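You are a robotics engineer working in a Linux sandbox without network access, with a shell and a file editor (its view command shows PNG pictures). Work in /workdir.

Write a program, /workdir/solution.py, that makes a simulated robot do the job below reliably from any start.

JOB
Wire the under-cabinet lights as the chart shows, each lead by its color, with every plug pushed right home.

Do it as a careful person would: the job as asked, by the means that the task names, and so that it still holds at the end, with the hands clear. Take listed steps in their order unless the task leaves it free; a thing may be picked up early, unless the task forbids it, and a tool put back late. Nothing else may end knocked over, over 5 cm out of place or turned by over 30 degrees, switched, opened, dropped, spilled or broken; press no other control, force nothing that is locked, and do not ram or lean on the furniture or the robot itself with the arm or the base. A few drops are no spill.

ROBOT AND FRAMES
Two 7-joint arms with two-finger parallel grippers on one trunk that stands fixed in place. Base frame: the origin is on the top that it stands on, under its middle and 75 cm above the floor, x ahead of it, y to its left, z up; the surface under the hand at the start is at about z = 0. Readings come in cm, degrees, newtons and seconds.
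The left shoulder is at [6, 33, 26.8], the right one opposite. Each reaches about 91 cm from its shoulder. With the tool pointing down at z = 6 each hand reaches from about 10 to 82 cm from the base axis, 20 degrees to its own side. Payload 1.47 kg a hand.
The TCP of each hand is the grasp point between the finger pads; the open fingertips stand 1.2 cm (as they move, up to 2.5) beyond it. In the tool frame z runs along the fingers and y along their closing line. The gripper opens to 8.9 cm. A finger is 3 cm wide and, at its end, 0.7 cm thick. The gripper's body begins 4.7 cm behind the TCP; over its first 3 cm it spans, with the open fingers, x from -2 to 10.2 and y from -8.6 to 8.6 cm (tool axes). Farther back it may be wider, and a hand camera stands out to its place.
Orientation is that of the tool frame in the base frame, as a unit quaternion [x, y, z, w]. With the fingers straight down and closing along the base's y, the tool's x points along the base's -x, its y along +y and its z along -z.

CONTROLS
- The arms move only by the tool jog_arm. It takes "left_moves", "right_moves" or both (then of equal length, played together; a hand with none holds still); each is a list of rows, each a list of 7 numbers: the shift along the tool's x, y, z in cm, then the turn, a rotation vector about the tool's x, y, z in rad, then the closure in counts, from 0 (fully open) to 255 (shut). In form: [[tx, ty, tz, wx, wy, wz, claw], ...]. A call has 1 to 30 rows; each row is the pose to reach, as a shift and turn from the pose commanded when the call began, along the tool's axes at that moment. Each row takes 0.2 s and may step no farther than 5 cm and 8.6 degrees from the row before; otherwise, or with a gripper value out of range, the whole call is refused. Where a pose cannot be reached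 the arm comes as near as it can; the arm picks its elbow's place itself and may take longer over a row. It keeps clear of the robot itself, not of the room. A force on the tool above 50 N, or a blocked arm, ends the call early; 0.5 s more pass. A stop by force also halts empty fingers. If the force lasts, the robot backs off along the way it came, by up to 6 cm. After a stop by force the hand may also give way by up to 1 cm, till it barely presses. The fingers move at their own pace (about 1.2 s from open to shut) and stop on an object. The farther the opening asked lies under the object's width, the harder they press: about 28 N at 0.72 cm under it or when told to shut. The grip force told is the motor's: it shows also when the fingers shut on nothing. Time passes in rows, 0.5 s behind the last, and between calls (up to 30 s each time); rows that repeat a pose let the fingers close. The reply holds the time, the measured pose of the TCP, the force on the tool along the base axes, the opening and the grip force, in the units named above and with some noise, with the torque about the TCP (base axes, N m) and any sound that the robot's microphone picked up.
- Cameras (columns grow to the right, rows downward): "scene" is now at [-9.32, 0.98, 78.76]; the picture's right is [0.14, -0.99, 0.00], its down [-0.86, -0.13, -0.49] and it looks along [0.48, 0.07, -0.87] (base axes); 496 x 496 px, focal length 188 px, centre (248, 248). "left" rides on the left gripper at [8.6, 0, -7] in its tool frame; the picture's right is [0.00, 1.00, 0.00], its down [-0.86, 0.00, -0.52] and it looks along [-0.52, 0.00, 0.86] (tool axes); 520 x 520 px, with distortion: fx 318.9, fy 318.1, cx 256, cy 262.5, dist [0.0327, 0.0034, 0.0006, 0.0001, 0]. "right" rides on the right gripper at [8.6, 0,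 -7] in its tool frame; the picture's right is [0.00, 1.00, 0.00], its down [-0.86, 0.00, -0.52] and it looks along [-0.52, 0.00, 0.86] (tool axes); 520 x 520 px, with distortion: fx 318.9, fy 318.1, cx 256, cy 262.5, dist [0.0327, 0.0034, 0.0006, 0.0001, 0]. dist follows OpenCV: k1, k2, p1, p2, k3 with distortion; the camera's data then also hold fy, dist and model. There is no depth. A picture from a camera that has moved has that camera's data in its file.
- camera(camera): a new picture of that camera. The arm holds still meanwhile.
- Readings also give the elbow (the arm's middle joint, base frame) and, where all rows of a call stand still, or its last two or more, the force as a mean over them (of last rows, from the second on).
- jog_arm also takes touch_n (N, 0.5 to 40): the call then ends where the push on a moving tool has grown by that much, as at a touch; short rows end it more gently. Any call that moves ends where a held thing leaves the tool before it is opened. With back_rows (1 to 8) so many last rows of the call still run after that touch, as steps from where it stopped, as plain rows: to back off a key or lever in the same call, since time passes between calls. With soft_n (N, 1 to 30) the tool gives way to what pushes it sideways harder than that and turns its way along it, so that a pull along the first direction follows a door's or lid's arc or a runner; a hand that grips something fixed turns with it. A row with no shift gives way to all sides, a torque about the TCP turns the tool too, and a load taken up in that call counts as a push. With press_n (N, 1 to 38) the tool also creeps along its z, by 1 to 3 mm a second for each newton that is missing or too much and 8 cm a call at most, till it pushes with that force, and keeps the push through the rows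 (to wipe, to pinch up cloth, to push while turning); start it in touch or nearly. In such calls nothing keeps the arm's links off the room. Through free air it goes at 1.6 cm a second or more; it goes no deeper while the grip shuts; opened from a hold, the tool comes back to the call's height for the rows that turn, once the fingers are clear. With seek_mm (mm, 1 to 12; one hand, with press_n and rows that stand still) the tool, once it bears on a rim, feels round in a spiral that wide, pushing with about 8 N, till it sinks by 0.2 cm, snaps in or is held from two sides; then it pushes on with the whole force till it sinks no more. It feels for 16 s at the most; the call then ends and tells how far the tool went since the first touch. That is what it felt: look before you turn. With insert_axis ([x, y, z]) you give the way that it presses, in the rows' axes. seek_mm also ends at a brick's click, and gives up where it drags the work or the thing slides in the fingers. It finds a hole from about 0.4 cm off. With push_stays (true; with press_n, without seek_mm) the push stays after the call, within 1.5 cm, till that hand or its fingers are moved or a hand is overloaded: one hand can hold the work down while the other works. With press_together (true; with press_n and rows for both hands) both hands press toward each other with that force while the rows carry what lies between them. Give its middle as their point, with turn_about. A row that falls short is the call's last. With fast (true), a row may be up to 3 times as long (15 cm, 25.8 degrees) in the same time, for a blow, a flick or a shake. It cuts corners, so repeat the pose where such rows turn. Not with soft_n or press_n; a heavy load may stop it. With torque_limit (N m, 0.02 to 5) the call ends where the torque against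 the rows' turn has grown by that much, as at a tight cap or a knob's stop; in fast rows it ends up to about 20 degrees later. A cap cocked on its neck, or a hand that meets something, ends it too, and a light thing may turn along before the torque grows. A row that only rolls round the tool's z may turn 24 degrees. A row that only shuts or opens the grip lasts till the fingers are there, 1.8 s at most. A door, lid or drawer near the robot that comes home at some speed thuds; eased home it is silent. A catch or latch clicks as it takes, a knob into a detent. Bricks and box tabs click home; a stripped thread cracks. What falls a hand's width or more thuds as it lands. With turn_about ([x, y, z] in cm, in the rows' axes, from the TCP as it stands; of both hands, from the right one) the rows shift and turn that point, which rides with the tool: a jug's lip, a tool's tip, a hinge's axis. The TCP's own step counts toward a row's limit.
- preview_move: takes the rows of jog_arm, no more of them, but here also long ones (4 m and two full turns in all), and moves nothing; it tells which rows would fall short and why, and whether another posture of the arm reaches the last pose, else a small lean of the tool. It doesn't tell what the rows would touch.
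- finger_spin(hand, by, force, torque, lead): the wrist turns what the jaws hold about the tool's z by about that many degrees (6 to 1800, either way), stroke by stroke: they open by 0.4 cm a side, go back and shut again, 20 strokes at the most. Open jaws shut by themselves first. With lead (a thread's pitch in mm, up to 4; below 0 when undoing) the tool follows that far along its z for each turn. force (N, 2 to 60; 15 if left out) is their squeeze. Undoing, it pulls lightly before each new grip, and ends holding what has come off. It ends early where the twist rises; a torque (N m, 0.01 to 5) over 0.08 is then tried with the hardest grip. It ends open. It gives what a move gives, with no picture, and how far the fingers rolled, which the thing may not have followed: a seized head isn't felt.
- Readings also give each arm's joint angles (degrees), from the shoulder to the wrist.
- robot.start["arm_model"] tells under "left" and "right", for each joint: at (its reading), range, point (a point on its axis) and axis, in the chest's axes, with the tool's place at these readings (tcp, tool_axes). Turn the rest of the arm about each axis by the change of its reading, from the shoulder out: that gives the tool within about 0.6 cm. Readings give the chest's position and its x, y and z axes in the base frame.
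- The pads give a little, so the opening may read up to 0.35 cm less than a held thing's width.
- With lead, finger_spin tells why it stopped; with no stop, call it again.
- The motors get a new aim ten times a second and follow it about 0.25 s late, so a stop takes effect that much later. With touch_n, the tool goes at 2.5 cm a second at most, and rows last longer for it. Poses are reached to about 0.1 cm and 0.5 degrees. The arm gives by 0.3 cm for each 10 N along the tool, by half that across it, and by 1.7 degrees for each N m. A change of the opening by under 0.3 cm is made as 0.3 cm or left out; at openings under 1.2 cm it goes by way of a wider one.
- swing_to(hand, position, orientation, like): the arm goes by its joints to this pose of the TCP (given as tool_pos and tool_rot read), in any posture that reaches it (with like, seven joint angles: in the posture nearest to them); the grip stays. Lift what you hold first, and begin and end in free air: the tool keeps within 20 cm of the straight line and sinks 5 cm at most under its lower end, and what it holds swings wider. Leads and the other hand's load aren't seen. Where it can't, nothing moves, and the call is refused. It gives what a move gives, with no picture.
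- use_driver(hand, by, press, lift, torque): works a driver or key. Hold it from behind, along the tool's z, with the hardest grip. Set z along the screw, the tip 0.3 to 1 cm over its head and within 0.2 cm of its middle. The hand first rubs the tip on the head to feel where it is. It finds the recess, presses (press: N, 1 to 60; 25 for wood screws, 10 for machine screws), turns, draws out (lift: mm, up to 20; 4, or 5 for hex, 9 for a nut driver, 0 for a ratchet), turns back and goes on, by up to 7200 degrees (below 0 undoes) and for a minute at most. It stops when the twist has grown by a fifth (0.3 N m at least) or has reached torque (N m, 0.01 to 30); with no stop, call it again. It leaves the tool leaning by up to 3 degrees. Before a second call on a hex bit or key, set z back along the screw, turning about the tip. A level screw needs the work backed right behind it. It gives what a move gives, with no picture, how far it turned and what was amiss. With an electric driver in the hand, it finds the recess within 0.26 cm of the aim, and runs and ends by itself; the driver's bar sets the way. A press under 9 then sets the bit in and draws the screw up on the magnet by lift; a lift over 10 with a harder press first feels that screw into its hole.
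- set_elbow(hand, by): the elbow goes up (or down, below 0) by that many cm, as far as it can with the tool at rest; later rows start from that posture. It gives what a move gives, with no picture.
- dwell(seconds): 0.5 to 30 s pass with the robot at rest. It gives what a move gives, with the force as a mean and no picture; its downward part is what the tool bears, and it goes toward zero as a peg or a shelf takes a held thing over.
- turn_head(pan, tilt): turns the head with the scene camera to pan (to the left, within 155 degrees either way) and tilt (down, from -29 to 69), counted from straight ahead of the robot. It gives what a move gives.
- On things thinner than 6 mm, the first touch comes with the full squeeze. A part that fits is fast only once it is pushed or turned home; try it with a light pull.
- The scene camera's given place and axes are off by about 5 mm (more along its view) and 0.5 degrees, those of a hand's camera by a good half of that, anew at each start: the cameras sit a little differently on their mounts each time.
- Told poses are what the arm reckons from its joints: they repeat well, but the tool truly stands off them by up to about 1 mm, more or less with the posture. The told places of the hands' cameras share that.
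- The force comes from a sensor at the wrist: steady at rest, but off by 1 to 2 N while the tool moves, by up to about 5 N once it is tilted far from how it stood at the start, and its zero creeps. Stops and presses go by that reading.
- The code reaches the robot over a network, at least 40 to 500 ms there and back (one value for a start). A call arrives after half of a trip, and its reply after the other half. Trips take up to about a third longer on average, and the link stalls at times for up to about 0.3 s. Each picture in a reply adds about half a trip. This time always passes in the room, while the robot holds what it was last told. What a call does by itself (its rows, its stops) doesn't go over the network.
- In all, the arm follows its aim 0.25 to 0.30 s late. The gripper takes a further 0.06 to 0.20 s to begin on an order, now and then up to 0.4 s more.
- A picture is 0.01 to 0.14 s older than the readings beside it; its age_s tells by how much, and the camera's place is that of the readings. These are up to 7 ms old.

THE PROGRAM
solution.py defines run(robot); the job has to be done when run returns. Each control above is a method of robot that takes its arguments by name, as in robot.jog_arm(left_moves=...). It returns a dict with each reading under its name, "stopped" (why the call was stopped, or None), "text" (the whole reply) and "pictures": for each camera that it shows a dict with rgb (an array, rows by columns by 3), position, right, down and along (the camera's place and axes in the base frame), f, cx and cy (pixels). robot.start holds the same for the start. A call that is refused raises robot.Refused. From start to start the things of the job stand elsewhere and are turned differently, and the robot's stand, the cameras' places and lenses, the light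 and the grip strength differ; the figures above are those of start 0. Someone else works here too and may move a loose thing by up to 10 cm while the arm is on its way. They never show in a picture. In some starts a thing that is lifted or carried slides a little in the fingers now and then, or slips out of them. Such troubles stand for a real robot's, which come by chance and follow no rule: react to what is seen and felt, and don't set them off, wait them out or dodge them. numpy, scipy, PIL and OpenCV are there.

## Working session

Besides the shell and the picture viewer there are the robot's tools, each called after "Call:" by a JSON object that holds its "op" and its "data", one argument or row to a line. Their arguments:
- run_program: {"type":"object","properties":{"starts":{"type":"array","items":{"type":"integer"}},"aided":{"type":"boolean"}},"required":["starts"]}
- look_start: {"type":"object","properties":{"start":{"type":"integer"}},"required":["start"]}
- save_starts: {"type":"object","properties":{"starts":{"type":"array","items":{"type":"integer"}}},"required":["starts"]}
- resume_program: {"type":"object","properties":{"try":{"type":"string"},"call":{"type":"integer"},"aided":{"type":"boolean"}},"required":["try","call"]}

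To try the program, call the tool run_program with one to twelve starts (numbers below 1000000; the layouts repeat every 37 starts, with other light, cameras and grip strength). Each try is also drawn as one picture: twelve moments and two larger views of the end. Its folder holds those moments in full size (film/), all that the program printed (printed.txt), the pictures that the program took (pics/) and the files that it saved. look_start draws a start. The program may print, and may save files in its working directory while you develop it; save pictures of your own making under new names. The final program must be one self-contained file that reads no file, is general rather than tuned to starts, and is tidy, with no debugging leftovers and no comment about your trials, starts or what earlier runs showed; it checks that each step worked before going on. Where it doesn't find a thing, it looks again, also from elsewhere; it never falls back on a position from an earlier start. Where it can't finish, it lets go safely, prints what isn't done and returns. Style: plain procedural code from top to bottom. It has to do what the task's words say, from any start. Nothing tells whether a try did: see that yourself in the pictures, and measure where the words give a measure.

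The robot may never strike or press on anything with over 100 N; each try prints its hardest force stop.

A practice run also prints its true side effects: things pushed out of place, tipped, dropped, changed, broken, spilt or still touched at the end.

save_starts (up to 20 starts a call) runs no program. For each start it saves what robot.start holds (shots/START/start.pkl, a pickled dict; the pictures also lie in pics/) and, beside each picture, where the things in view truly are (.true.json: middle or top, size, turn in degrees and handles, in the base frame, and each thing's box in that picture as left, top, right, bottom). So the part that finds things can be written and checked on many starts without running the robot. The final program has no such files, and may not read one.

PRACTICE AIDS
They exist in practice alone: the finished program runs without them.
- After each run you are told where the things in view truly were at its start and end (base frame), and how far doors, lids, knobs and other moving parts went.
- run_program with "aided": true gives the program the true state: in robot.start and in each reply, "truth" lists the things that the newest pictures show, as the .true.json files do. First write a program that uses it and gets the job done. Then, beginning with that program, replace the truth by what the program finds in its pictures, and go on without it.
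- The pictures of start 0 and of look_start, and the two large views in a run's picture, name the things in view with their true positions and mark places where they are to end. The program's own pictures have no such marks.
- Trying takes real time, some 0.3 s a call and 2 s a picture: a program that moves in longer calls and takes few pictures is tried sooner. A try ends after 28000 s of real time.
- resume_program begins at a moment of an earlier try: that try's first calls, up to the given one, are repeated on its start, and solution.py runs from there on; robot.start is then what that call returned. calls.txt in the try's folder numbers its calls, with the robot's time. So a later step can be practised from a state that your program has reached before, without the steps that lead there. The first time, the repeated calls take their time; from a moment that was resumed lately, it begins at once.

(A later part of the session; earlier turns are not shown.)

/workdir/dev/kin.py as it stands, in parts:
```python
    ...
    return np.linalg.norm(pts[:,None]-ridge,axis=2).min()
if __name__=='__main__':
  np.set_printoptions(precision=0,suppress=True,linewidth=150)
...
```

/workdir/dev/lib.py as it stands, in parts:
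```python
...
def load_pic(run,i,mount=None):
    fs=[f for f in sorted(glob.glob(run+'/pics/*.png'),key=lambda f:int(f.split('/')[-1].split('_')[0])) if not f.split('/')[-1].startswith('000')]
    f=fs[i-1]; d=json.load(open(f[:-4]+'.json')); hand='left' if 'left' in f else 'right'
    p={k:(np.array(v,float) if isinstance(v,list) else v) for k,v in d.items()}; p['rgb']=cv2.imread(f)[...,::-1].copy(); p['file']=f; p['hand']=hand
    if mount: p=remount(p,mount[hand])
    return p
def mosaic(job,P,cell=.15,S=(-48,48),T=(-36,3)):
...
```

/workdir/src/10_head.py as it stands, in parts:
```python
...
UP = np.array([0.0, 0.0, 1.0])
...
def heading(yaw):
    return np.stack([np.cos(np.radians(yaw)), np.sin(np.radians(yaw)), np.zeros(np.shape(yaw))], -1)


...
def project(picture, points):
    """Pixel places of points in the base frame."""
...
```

```bash
cd /workdir && cat src/70_act.py src/80_main.py dev/debug.py dev/lib.py dev/seq.py dev/pp.py dev/sl.sh
```

```text
# ---------------------------------------------------------------- handling a plug

def look_closer(job, step):
    """Hover over a step's grip and work it out anew from a close picture; None if it is no longer there."""
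    hand, plug = step["hand"], step["plug"]
    job["opening"][hand] = step["opening"]
    s, t, _ = to_rail(job["rail"], step["position"])
    beyond = to_rail(job["rail"], step["position"] + 8.6 * heading(step["yaw"]))[1] - max(t, -4.0)
    over = step["position"] - max(beyond, 0.0) * heading(job["rail"]["yaw"])
    if not move(job, hand, at_height(over, HOVER + 3), (step["yaw"], 0, 0), hold=2):
        return None
    table = map_table(job, [look(job, hand)], (s - 7, s + 7), (t - 7, t + 7), 0.05)
    if step["kind"] == "cord":
        across = patch(step["position"], step["yaw"], (-1.2, 1.2), (-0.9, 0.9))
        weights = lookup(table, table["maps"][plug["color"]], across)
        if 0.01 * weights.sum() < 0.5:
            return None
        return dict(step, position=(across * weights[..., None]).sum((0, 1)) / weights.sum())
    plugs = [p for color in range(len(COLORS)) for p in find_plugs(table, color)]
    for seen in plugs:
        if seen["color"] == plug["color"] and span(seen["position"] - plug["position"]) < 1.5:
            if abs(wrap(seen["yaw"] - plug["yaw"])) < 25:
                return side_grip(job, table, plugs, seen) if step["kind"] == "side" else end_grip(job, plugs, seen)
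    return None


def holds(job, hand, grip):
    return grip["widths"][0] < job["reading"][hand + "_grip_width"] < grip["widths"][1]


def take(job, hand, grip):
    """Come down on a grip by touch and shut the jaws. Tells whether they hold what they should."""
    position, angles = grip["position"], (grip["yaw"], 0, 0)
    if not (move(job, hand, at_height(position, 9.0), angles) and move(job, hand, at_height(position, 4.5), step=1.5, touch_n=6)):
        return False
    if not move(job, hand, at_height(position, grip["height"]), step=0.3, touch_n=3.5):
        z = job["aim"][hand][0][2]
        if z > (ON_TABLE if grip["kind"] == "cord" else OVER_CORDS) + 0.15:
            return False
        move(job, hand, at_height(position, min(z + 0.05, OVER_CORDS + 0.05)), angles)
    jaws(job, hand, SHUT)
    grip["height"] = job["reading"][hand + "_tool_pos"][2]
    return holds(job, hand, grip)


def let_go(job, hand, opening):
    """Open the jaws a little and draw the fingers straight up."""
    if job["opening"][hand] == SHUT:
        jaws(job, hand, opening)
    rise(job, hand, HOVER + 1)


def set_down(job, hand, grip):
    """Lower what is held till it lies on the table, and let go."""
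    if holds(job, hand, grip):
        move(job, hand, at_height(job["aim"][hand][0], grip["height"] + 0.1), step=0.6, touch_n=4)
    let_go(job, hand, grip["opening"])


def shift(job, step, grip):
    """Take what is gripped to a better place, low over the table."""
    hand = step["hand"]
    z = grip["height"] + 1.6
    if rise(job, hand, z, touch_n=12) and holds(job, hand, grip):
        move(job, hand, at_height(step["place"], z), touch_n=12)
    set_down(job, hand, grip)


def push_home(job, hand, home):
    """Push the held plug in till it bottoms. Tells whether it clicked, or stands as deep as it should."""
    move(job, hand, home - 0.3 * heading(job["rail"]["yaw"]), step=0.3, touch_n=5)
    heard = job["reading"]["text"]
    if not holds(job, hand, {"widths": (1.05, 1.4)}):
        return False
    move(job, hand, job["aim"][hand][0], hold=9, press_n=22, seek_mm=5, insert_axis=[1, 0, 0])
    heard += job["reading"]["text"]
    return "snap" in heard


def plug_in(job, step, grip):
    """Carry the gripped plug to its port and push it home; if that fails, lay it down in front."""
    hand, port, angles = step["hand"], step["port"], (job["rail"]["yaw"], 0, 0)
    offset = (grip["height"] - PLUG_RADIUS + 0.05) * UP - GRIP_BACK * heading(angles[0])
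    home, before = port_place(job, port) + offset, port_place(job, port, 2.2) + offset
    carried = (rise(job, hand, HOVER + 1, touch_n=12) and holds(job, hand, grip)
               and move(job, hand, at_height(before, HOVER + 1), angles, touch_n=12)
               and move(job, hand, before, step=1.0, touch_n=8) and holds(job, hand, grip))
    if carried and push_home(job, hand, home):
        job["filled"].add(port)
        let_go(job, hand, NARROW)
        return
    if carried:
        move(job, hand, before, angles, step=0.5)
        rise(job, hand, HOVER + 1)
        move(job, hand, at_height(port_place(job, port, 11.0), HOVER + 1), touch_n=12)
    set_down(job, hand, grip)


def do_step(job, step):
    hand = step["hand"]
    job["tried"].append(step)
    park(job, other(hand))
    grip = look_closer(job, step)
    if grip is None:
        return
    if not take(job, hand, grip):
        let_go(job, hand, step["opening"])
    elif "port" in step:
        plug_in(job, step, grip)
    else:
        shift(job, step, grip)


# ---------------------------------------------------------------- the job

def study_rail(job):
    """Each hand in turn looks at the ports from several sides, and at the chart."""
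    rail, views, charts = job["rail"], [], []
    facing = rail["yaw"] + 180
    for hand in SIDE:
        park(job, other(hand))
        s = min(range(-24, 25), key=lambda s: abs(span(from_rail(rail, s, -8.0) - shoulder(hand)) - 46))
        poses = [viewing_pose(from_rail(rail, s + ds * SIDE[hand], 0.0, PORT_Z), (facing + turn * SIDE[hand], pitch, 0), distance, below)
                 for ds, turn, pitch, distance, below in [(-10, 15, -35, 19, 10), (0, 45, -30, 20, 10), (0, 0, 0, 17, -5),
                                                          (0, -20, -30, 20, 10), (8, 0, -20, 26, 10)]]
        for pose in poses:
            if abs(wrist_turn(hand, pose[0], pose[1][0])) < 168 and move(job, hand, *pose, hold=2):
                views.append((hand, look(job, hand)))
        move(job, hand, *viewing_pose(from_rail(rail, 0.0, 20.0, 16.0), (facing, -15, 0), 36, 5), hold=1)
        charts.append((hand, look(job, hand)))
    park(job, hand)
    job["rail"], job["mount"], agreed = fit_rail(views, rail)
    readings = [read_chart(remount(picture, job["mount"][hand]), job["rail"]) for hand, picture in charts]
    wiring = readings[0] or readings[1]
    job["ports"] = [[port for port, shown in enumerate(wiring) if shown == color] for color in range(len(COLORS))]


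def survey(job):
    """Look at the whole table with both hands: its colors, and the plugs that lie on it."""
    rail = job["rail"]
    job["opening"] = {hand: OPEN for hand in SIDE}
    for hand in SIDE:
        rise(job, hand, HIGH)
    jog(job, {hand: (from_rail(rail, -22.0 * SIDE[hand], -9.0, HIGH + 2), (rail["yaw"], 0, 0)) for hand in SIDE}, hold=2)
    pictures = [look(job, hand) for hand in SIDE]
    for hand in SIDE:
        straighten(job, hand)
    table = map_table(job, pictures, (-55, 55), (-40, 6), 0.1)
    plugs = [plug for color, ports in enumerate(job["ports"])
             for plug in find_plugs(table, color)[:len(set(ports) - job["filled"])]]
    return table, plugs


def run(robot):
    job = {"robot": robot, "reading": robot.start, "opening": {hand: OPEN for hand in SIDE},
           "mount": {hand: np.zeros(6) for hand in SIDE}, "filled": set(), "tried": []}
    job["aim"] = {hand: measured(job, hand) for hand in SIDE}
    _, job["rail"] = rail_in_scene(robot.start["pictures"]["scene"])
    study_rail(job)
    for _ in range(36):
        table, plugs = survey(job)
        step = choose_step(job, table, plugs)
        if step is None:
            break
        do_step(job, step)
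    print("filled", sorted(job["filled"]))


# ======================= development only: logging
import pickle, time as _time
_L = []; _S = []; _N = {'pic': 0, 'call': 0}; _JOB = {}
def _log(*a):
    _L.append(' '.join(str(x) for x in a))
def _r(x, n=2): return np.round(np.asarray(x, float), n).tolist()
class _Robot:
    def __init__(self, robot): self.r = robot; self.start = robot.start; self.Refused = robot.Refused
    def __getattr__(self, name):
        def call(**k):
            _N['call'] += 1
            try: r = getattr(self.r, name)(**k)
            except self.Refused as e:
                _log('      #', _N['call'], name, 'REFUSED', e); raise
            if name == 'camera':
                _N['pic'] += 1; _N['truth'] = r.get('truth'); _log('      #', _N['call'], 'picture', _N['pic'], k['camera'])
            elif 'left_tool_pos' in r:
                for h in SIDE:
                    if h + '_moves' in k or k.get('hand') == h:
                        _log('      #', _N['call'], r['clock'], name[:5], h[0], _r(r[h + '_tool_pos']), 'F', r[h + '_wrist_force'], 'w', r[h + '_grip_width'], 'J', [round(j) for j in r[h + '_joint angles']],
                             {a: b for a, b in k.items() if a in ('touch_n', 'press_n')} or '', (r['stopped'] or '')[:110], [l for l in r['text'].split('\n') if l.startswith('heard') or 'short' in l] or '')
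            return r
        return call
def _wrap(name, before=None, after=None):
    f = globals()[name]
    def g(*a, **k):
        if before: before(*a, **k)
        r = f(*a, **k)
        if after: after(r, *a, **k)
        return r
    globals()[name] = g
def _state(job): return {k: (set(v) if isinstance(v, set) else list(v) if isinstance(v, list) else dict(v) if isinstance(v, dict) else v) for k, v in job.items() if k not in ('robot', 'reading')}
def _step(job, step):
    _log('STEP', _N['call'], round(job['reading']['clock']), COLORS[step['plug']['color']], step['kind'], step['hand'], _r(step['position'][:2], 1), round(step['yaw']), '->', step['port'] if 'port' in step else _r(step['place'][:2], 0), 'cost', round(step['cost'], 1), 'pic', _N['pic'])
def _truth(color, near):
    T = [t for t in _N.get('truth') or [] if t['name'] == COLORS[color] + ' plug']
    return min(T, key=lambda t: np.linalg.norm(t['centre'] - near), default=None)
def _closer(r, job, step):
    _S.append(('closer', _N['pic'], _state(job), step, r, _N.get('truth')))
    t = _truth(step['plug']['color'], step['plug']['position'])
    if r is None: _log('  closer: NONE', job['reading']['stopped'] or '')
    elif t and step['kind'] != 'cord':
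        p = r['plug']; _log('  closer: h', r['height'], 'score', round(p['score'], 2), 'err', _r(np.array([heading(p['yaw']), heading(p['yaw'] + 90), UP]) @ (p['position'] - t['centre'])), 'tilt', t['tilt'])
def _push(job, hand, *a):
    if _JOB.get('aided'):
        job['robot'].camera(camera=hand); p, an = measured(job, hand); color = job['tried'][-1]['plug']['color']; t = _truth(color, p)
        _S.append(('held', _N['pic'], _state(job), hand, (p, an), t))
        if t: _log('  held:', _r(np.array([heading(an[0]), heading(an[0] + 90), UP]) @ (t['centre'] - p)), 'z', t['centre'][2], 'tilt', t['tilt'], 'yaw', t['yaw'])
def _pushed(r, job, hand, home, *a):
    _log('  pushed:', r, _r(to_rail(job['rail'], job['aim'][hand][0]) - to_rail(job['rail'], home)), job['reading'][hand + '_grip_width'], '' if r else 'FAILED')
def _surveyed(r, job, *a):
    _JOB['job'] = job; _S.append(('survey', _N['pic'], _state(job), r[1], _N.get('truth'))); _log('SURVEY', _N['pic'], len(r[1]), 'loose', len(job['filled']), 'filled', '' if len(r[1]) + len(job['filled']) == 12 else 'MISSING')
_wrap('do_step', _step); _wrap('look_closer', None, _closer); _wrap('push_home', _push, _pushed); _wrap('survey', None, _surveyed)
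_wrap('take', None, lambda r, job, hand, grip: _log('  take:', r, round(grip['height'], 2), job['reading'][hand + '_grip_width'], '' if r else 'FAILED'))
_wrap('fit_rail', None, lambda r, *a: _log('RAIL', _r(r[0]['origin']), _r(r[0]['yaw']), {h: _r(m, 3) for h, m in r[1].items()}, r[2]))
_run = run
def run(robot):
    _JOB['aided'] = 'truth' in robot.start
    try: _run(_Robot(robot))
    finally:
        open('log.txt', 'w').write('\n'.join(_L) + '\n'); pickle.dump(_S, open('states.pkl', 'wb'))
        print('steps', sum(l.startswith('STEP') for l in _L), 'none', sum('NONE' in l for l in _L), 'failed', sum('FAILED' in l for l in _L))
import glob,pickle,sys,time
exec(''.join(open(f).read() for f in sorted(glob.glob('/workdir/src/*.py'))))
np.set_printoptions(precision=3,suppress=True,linewidth=170)
import json
def load_pic(run,i,mount=None):
    fs=[f for f in sorted(glob.glob(run+'/pics/*.png'),key=lambda f:int(f.split('/')[-1].split('_')[0])) if not f.split('/')[-1].startswith('000')]
    f=fs[i-1]; d=json.load(open(f[:-4]+'.json')); hand='left' if 'left' in f else 'right'
    p={k:(np.array(v,float) if isinstance(v,list) else v) for k,v in d.items()}; p['rgb']=cv2.imread(f)[...,::-1].copy(); p['file']=f; p['hand']=hand
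    if mount: p=remount(p,mount[hand])
    return p
def mosaic(job,P,cell=.15,S=(-48,48),T=(-36,3)):
    pts=from_rail(job['rail'],*np.meshgrid(np.arange(*S,cell),np.arange(T[1],T[0],-cell)),.6); im=np.zeros(pts.shape[:2]+(3,),np.uint8); near=np.full(pts.shape[:2],1e9)
    for p in P:
        v=sample(p,p['rgb'],pts).astype(float); d=span(pts-p['position']); ok=(v.sum(2)>0)&(d<near); w=np.median(v[v.sum(2)>0],0)
        im[ok]=np.clip(v/w*175,0,255)[ok]; near[ok]=d[ok]
    def px(q):
        s,t,_=to_rail(job['rail'],q); return int((s-S[0])/cell),int((T[1]-t)/cell)
    return im,px
exec(open('dev/lib.py').read())
run=sys.argv[1]; S=pickle.load(open(run+'/states.pkl','rb')); a,b=(int(x) for x in sys.argv[2:4]) if len(sys.argv)>2 else (0,999)
ims=[]
for k,e in enumerate(S):
    if e[0]!='survey' or not a<=e[1]<=b: continue
    job=e[2]; n=job.get('n_survey',2); im,px=mosaic(job,[load_pic(run,e[1]-i,job['mount']) for i in range(n)])
    for p in e[3]: cv2.circle(im,px(p['position']+3*heading(p['yaw'])),2,(255,255,255),-1)
    nxt=[x for x in S[k+1:k+2] if x[0]=='closer']; txt=str(e[1])
    if nxt:
        st=nxt[0][3]; g=st['place'] if 'place' in st else from_rail(job['rail'],PORT_S[st['port']],-1)
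        cv2.arrowedLine(im,px(st['position']),px(g),(0,255,255),1,tipLength=.05); txt+=f" {COLORS[st['plug']['color']]} {st['kind']} {st['hand']}"
    cv2.putText(im,txt,(4,im.shape[0]-6),0,.55,(0,0,0),2); ims.append(im)
ims=ims[:21]
while len(ims)%3: ims.append(ims[0]*0)
cv2.imwrite('dev/m1.png',np.vstack([np.hstack(ims[i:i+3]) for i in range(0,len(ims),3)])[...,::-1])
exec(open('dev/lib.py').read())
ims=[]
for a in sys.argv[2:]:
    run,ids=a.split(':'); run=glob.glob('runs/'+run)[0]
    for i in ids.split(','):
        im=load_pic(run,int(i))['rgb']; im=np.clip(im*(170/np.percentile(im,75)),0,255).astype(np.uint8)[::-1,::-1].copy(); cv2.putText(im,run[5:]+':'+i,(5,20),0,.6,(255,0,0),2); ims.append(im)
n=int(sys.argv[1])
while len(ims)%n: ims.append(ims[0]*0)
cv2.imwrite('dev/m1.png',np.vstack([np.hstack(ims[i:i+n]) for i in range(0,len(ims),n)])[...,::-1])
#!/bin/bash
# short log: one line per step
grep -v '^      #' $1/log.txt | grep -v '^RAIL' | awk '/^STEP/{printf "\n%s",$0; next} /^SURVEY/{if ($7) printf " [MISSING pic %s]",$2; next} {printf " |%s",$0}' | sed 's/  */ /g; s/STEP //; s/closer: //; s/, /,/g; s/ cost [-0-9.]*//; s/score //; s/take: True/T/; s/pushed: True/OK/; s/ tilt 90//g; s/ yaw [-0-9.]*//'; echo
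```

```bash
cd /workdir && nproc && free -g && ls runs && python dev/seq.py runs/010_start25 && bash dev/sl.sh runs/010_start25 | cut -c1-220 | head -50
```

```text
2
               total        used        free      shared  buff/cache   available
Mem:               3           0           3           0           0           3
Swap:              0           0           0
003_start0
004_start0
005_start0
006_start0
007_start0
008_start13
008_start16
008_start25
008_start3
008_start8
008_start9
009_start3
010_start0
010_start13
010_start16
010_start25
010_start3
010_start31
010_start8
010_start9

34 59 purple ends right [40.0,-35.8] 0 -> [32.0,-40.0] pic 14 | h 2.62 0.94 err [42.04,0.13,0.0] | T 2.73 4.47 
50 87 purple ends left [40.6,1.2] 0 -> [25.0,3.0] pic 17 | h 2.62 0.94 err [-0.03,0.24,0.0] | T 2.69 4.47 
66 119 purple side right [32.6,-38.2] -90 -> 11 pic 20 | T 2.62 1.24 | held: [-12.63,33.82,-5.66] z 0.6 | OK [0.08,0.27,-0.05] 1.24 
86 161 purple side right [25.8,-2.4] 103 -> 9 pic 24 | h 2.95 0.94 err [0.11,-0.05,0.0] | T 2.9 1.24 | held: [0.41,-0.02,-2.34] z 4.2 | OK [0.09,0.36,0.02] 1.24 
105 206 red side left [29.3,16.8] 85 -> 4 pic 28 | h 2.62 0.93 err [-0.18,0.15,0.0] | T 2.66 1.24 | held: [0.51,-0.04,-2.02] z 4.4 | OK [0.07,0.06,-0.04] 1.24 
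125 249 red cord right [26.0,-17.8] 100 -> [25.0,-13.0] pic 32 | T 2.51 0.32 
141 278 red side right [26.4,-17.5] -79 -> 6 pic 35 | h 2.62 0.93 err [-0.04,0.07,0.0] | T 2.52 1.2 | held: [0.51,0.03,-1.91] z 4.2 | OK [0.04,0.14,0.0] 1.2 
160 318 black side right [25.1,30.0] 80 -> 1 pic 39 | h 2.62 0.93 err [0.25,-0.0,0.0] | T 2.62 1.24 | held: [0.12,-0.01,-1.96] z 4.3 tilt 91 | OK [0.04,0.33,-0.03] 1.2 
179 364 black side left [22.8,-9.1] -85 -> 3 pic 43 | h 2.95 0.9 err [-0.06,-0.16,0.0] | T 3.17 1.11 | held: [0.34,-0.03,-2.62] z 4.4 | pushed: False [0.0,-0.57,0.1] 0.0 FAILED
199 411 yellow side right [24.2,17.2] 92 -> 2 pic 47 | h 2.62 0.93 err [0.07,-0.04,0.0] | T 2.78 1.24 | held: [0.3,0.03,-2.16] z 4.4 tilt 89 | OK [0.08,0.26,0.05] 1.24 
218 453 black cord right [24.8,7.0] 313 -> [24.0,28.0] pic 51 | T 2.61 0.27 
234 488 yellow side left [21.6,-11.5] -99 -> 0 pic 54 | h 2.62 0.93 err [-0.21,-0.15,0.0] | T 2.53 1.2 | held: [0.63,-0.02,-1.98] z 4.0 | OK [0.02,-0.09,0.01] 1.2 
254 541 black side left [30.8,12.0] -45 -> 3 pic 58 | h 2.95 0.92 err [-0.11,-0.09,0.0] | T 3.05 1.2 | held: [0.53,-0.09,-2.41] z 4.3 tilt 89 | OK [0.07,0.11,0.06] 1.15 
273 580 green side right [38.3,-44.1] -90 -> 7 pic 62 | h 2.62 0.93 err [-0.12,0.18,0.0] | T 2.6 1.24 | held: [0.49,0.0,-1.98] z 4.1 | OK [0.06,0.29,0.01] 1.2 
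292 627 green side right [33.1,-6.3] 116 -> 5 pic 66 | h 2.95 0.93 err [0.04,-0.09,0.0] | T 2.91 1.24 | held: [0.37,-0.04,-2.34] z 4.2 tilt 91 | OK [0.08,0.35,0.02] 1.24 
311 666 blue side right [34.8,-14.3] -85 -> 8 pic 70 | h 2.95 0.94 err [-0.15,0.1,0.0] | T 2.96 1.24 | held: [0.66,-0.04,-2.3] z 4.3 | pushed: False [0.94,0.13,0.67] 0.0 FAILED
332 715 blue cord right [31.5,-4.9] 79 -> [22.0,10.0] pic 74 | T 2.62 0.27 [MISSING pic 77]
348 747 blue side right [35.7,23.9] 75 -> 10 pic 77 | h 2.95 0.93 err [0.18,-0.06,0.0] | T 2.88 1.24 [MISSING pic 80]
364 787 blue side right [35.5,-7.5] -19 -> 8 pic 80 | h 2.95 0.8 err [0.02,0.34,0.0] | T 2.92 1.24 | held: [0.54,-0.05,-2.31] z 4.4 | pushed: False [-0.05,0.07,0.32] 1.24 FAILED
387 839 blue side right [30.3,-16.3] -24 -> 10 pic 84 | h 2.95 0.93 err [0.03,0.19,0.0] tilt 91 | T 2.94 1.2 | held: [0.35,0.0,-2.31] z 4.3 | OK [0.09,0.41,0.02] 1.2 
406 880 blue cord left [34.3,-5.9] 287 -> [28.0,-22.0] pic 88 | take: False 2.62 2.48 FAILED
417 897 blue cord right [34.5,-6.1] 464 -> [28.0,-22.0] pic 91 | take: False 2.62 2.44 FAILED
428 917 blue cord left [34.6,-6.2] 286 -> [28.0,-22.0] pic 94 | take: False 2.62 2.39 FAILED
439 935 blue cord right [35.0,-6.3] 460 -> [30.0,-40.0] pic 97 | T 2.69 0.23 
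```

View /workdir/dev/m1.png

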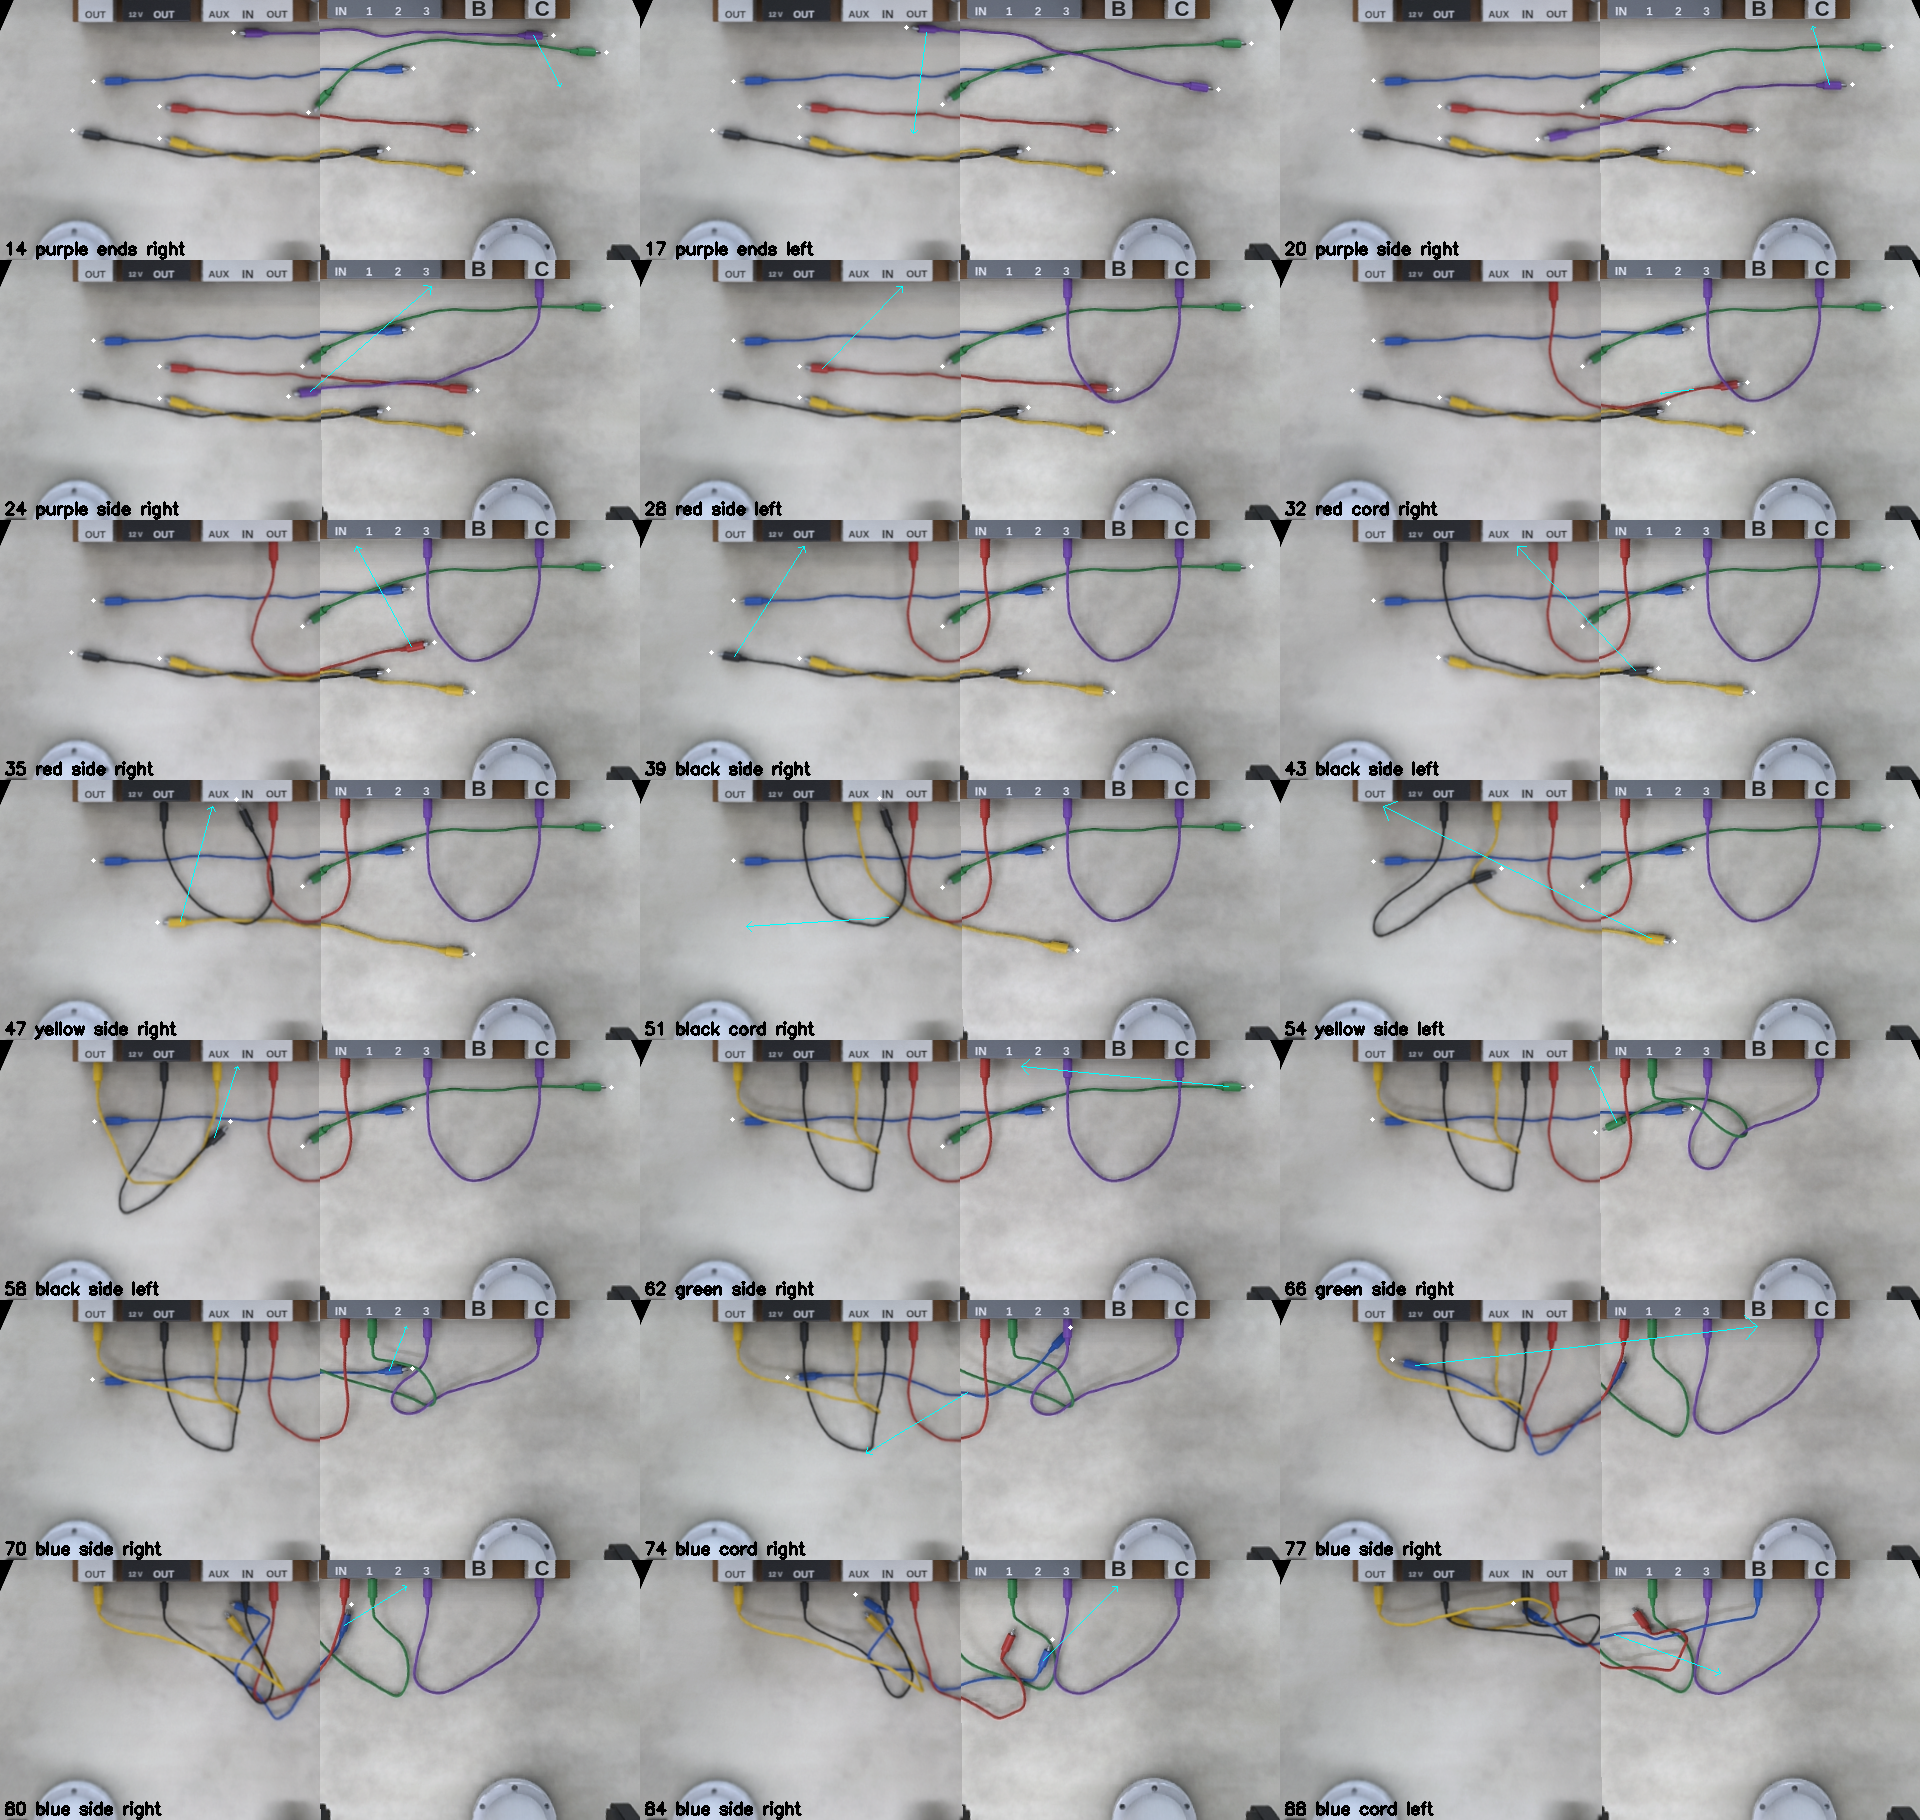

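```bash
cd /workdir && cat > dev/first.py <<'E'
exec(open('dev/lib.py').read())
ims=[]; k=int(sys.argv[1])
for run in sys.argv[2:]:
    S=[e for e in pickle.load(open(run+'/states.pkl','rb')) if e[0]=='survey']; e=S[k]; job=e[2]
    im,px=mosaic(job,[load_pic(run,e[1]-i,job['mount']) for i in range(job.get('n_survey',2))],cell=.12,S=(-52,52),T=(-34,3)); cv2.putText(im,run[5:]+' y%.0f'%job['rail']['origin'][1],(4,im.shape[0]-6),0,.55,(0,0,0),2); ims.append(im)
while len(ims)%2: ims.append(ims[0]*0)
cv2.imwrite('dev/m1.png',np.vstack([np.hstack(ims[i:i+2]) for i in range(0,len(ims),2)])[...,::-1])
E
python dev/first.py 0 runs/010_*; ls shots | tr '\n' ' '
```

```text
0 1 10 11 12 13 14 15 16 17 18 19 2 20 21 22 23 24 25 26 27 28 29 3 30 31 32 33 34 35 36 4 5 6 7 8 9 
```

View /workdir/dev/m1.png

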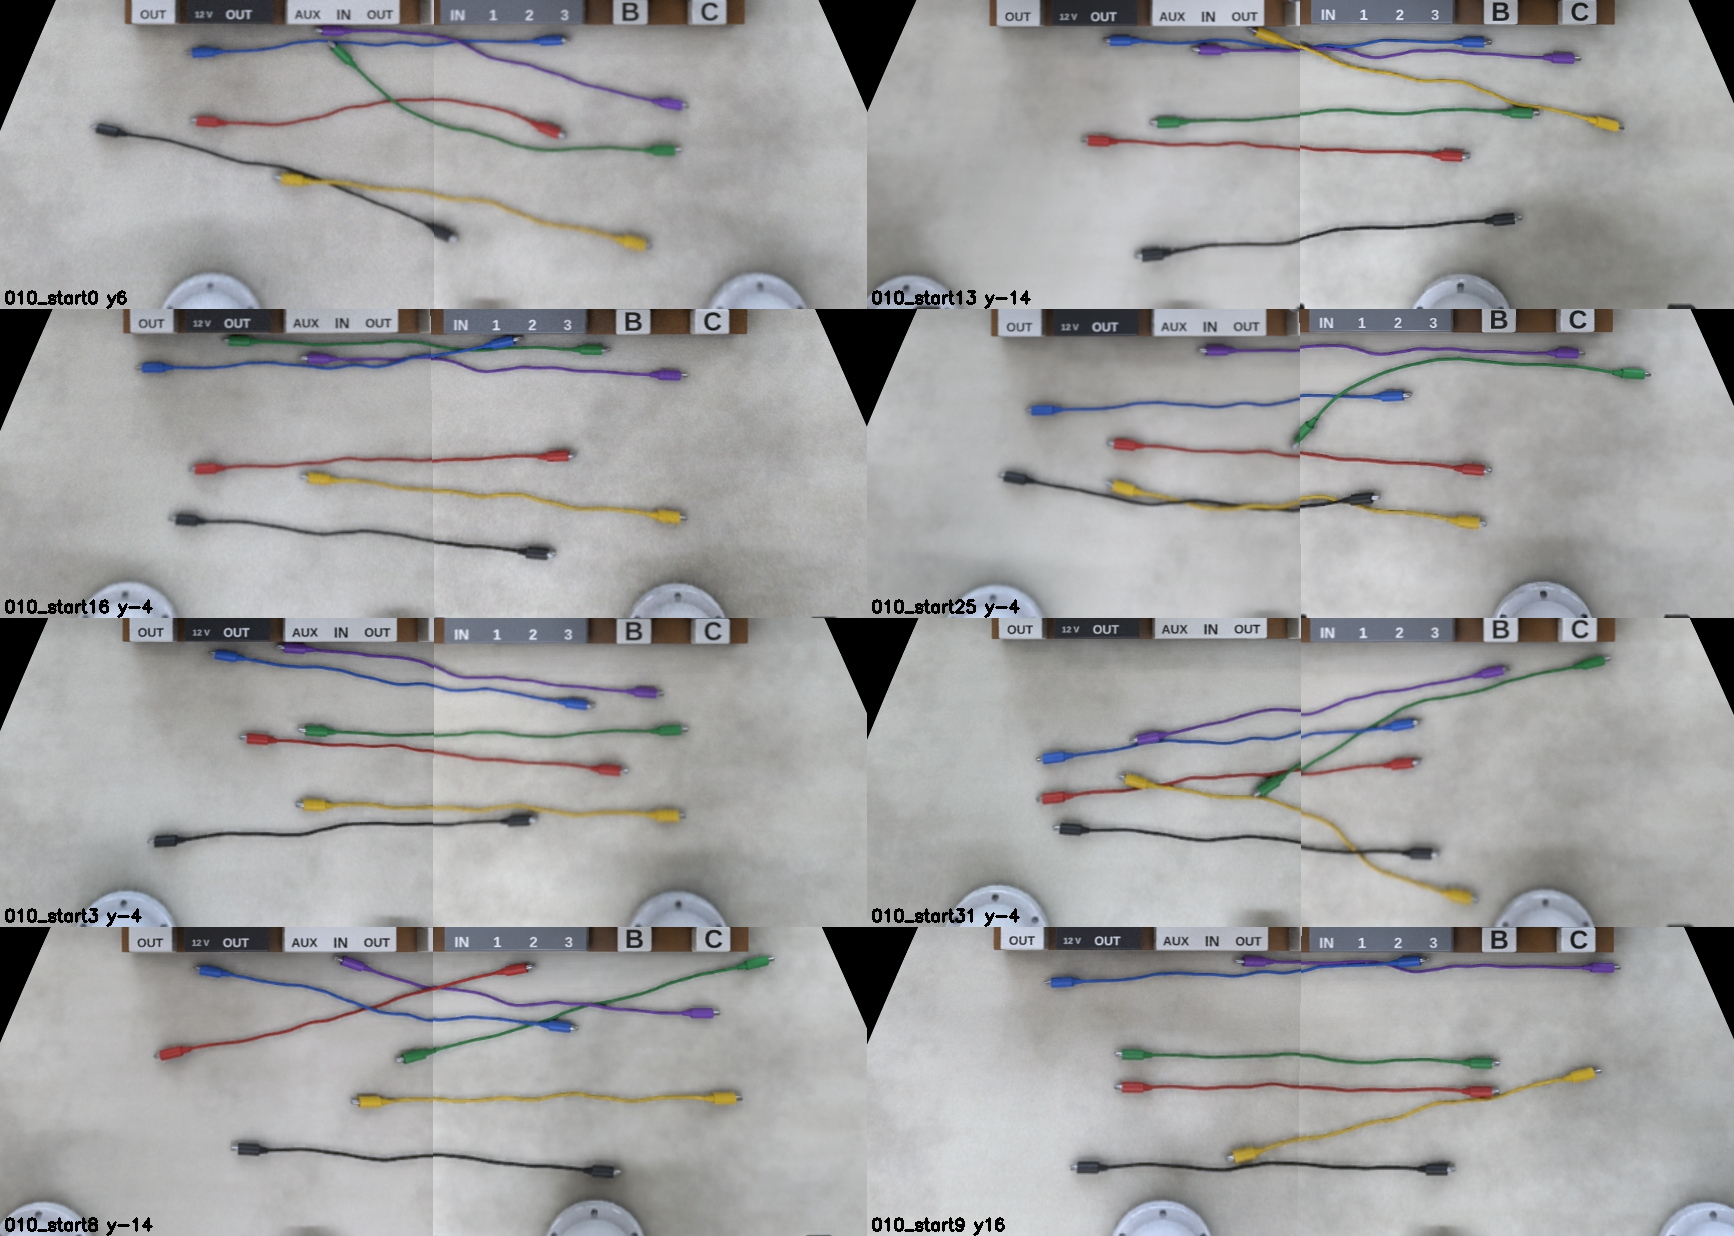

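```bash
cd /workdir && cat > dev/held.py <<'E'
exec(open('dev/lib.py').read())
def held_cases(pat):
    out=[]
    for run in sorted(glob.glob(pat)):
        for e in pickle.load(open(run+'/states.pkl','rb')):
            if e[0]=='held' and e[5] is not None:
                job=e[2]; p,an=e[4]; t=e[5]; rel=np.array([heading(an[0]),heading(an[0]+90),UP])@(t['centre']-p)
                if np.linalg.norm(rel)<4: out.append((run,e[1],job,p,an,t,rel))
    return out
if __name__=='__main__' and sys.argv[0].endswith('held.py'):
    C=held_cases('runs/010_*'); print(len(C), C[0][5]); ims=[]
    C.sort(key=lambda c:c[5]['tilt']); pick=C[:12]+C[20:-20:5][:16]+C[-12:]
    for run,i,job,p,an,t,rel in pick:
        pic=load_pic(run,i,job['mount']); u,v=project(pic,p+[0.45,0,-2.1]).astype(int)
        im=np.clip(pic['rgb']*(170/np.percentile(pic['rgb'],75)),0,255).astype(np.uint8)[v-75:v+65,u-35:u+35]
        im=cv2.resize(im,None,fx=2.7,fy=2.7,interpolation=cv2.INTER_CUBIC); cv2.putText(im,f"{t['tilt']} {rel[0]:.1f} {rel[2]:.1f}",(3,15),0,.5,(255,255,0),1); ims.append(im)
    while len(ims)%10: ims.append(ims[0]*0)
    cv2.imwrite('dev/m1.png',np.vstack([np.hstack(ims[i:i+10]) for i in range(0,len(ims),10)])[...,::-1]); print(u,v)
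E
python dev/held.py
```

```text
98 {'name': 'black plug', 'centre': [39.1, 29.4, 4.4], 'size': [1.2, 1.2, 4.6], 'yaw': -90.0, 'tilt': 90, 'foot_top_z': [3.7, 5.0]}
255 321
```

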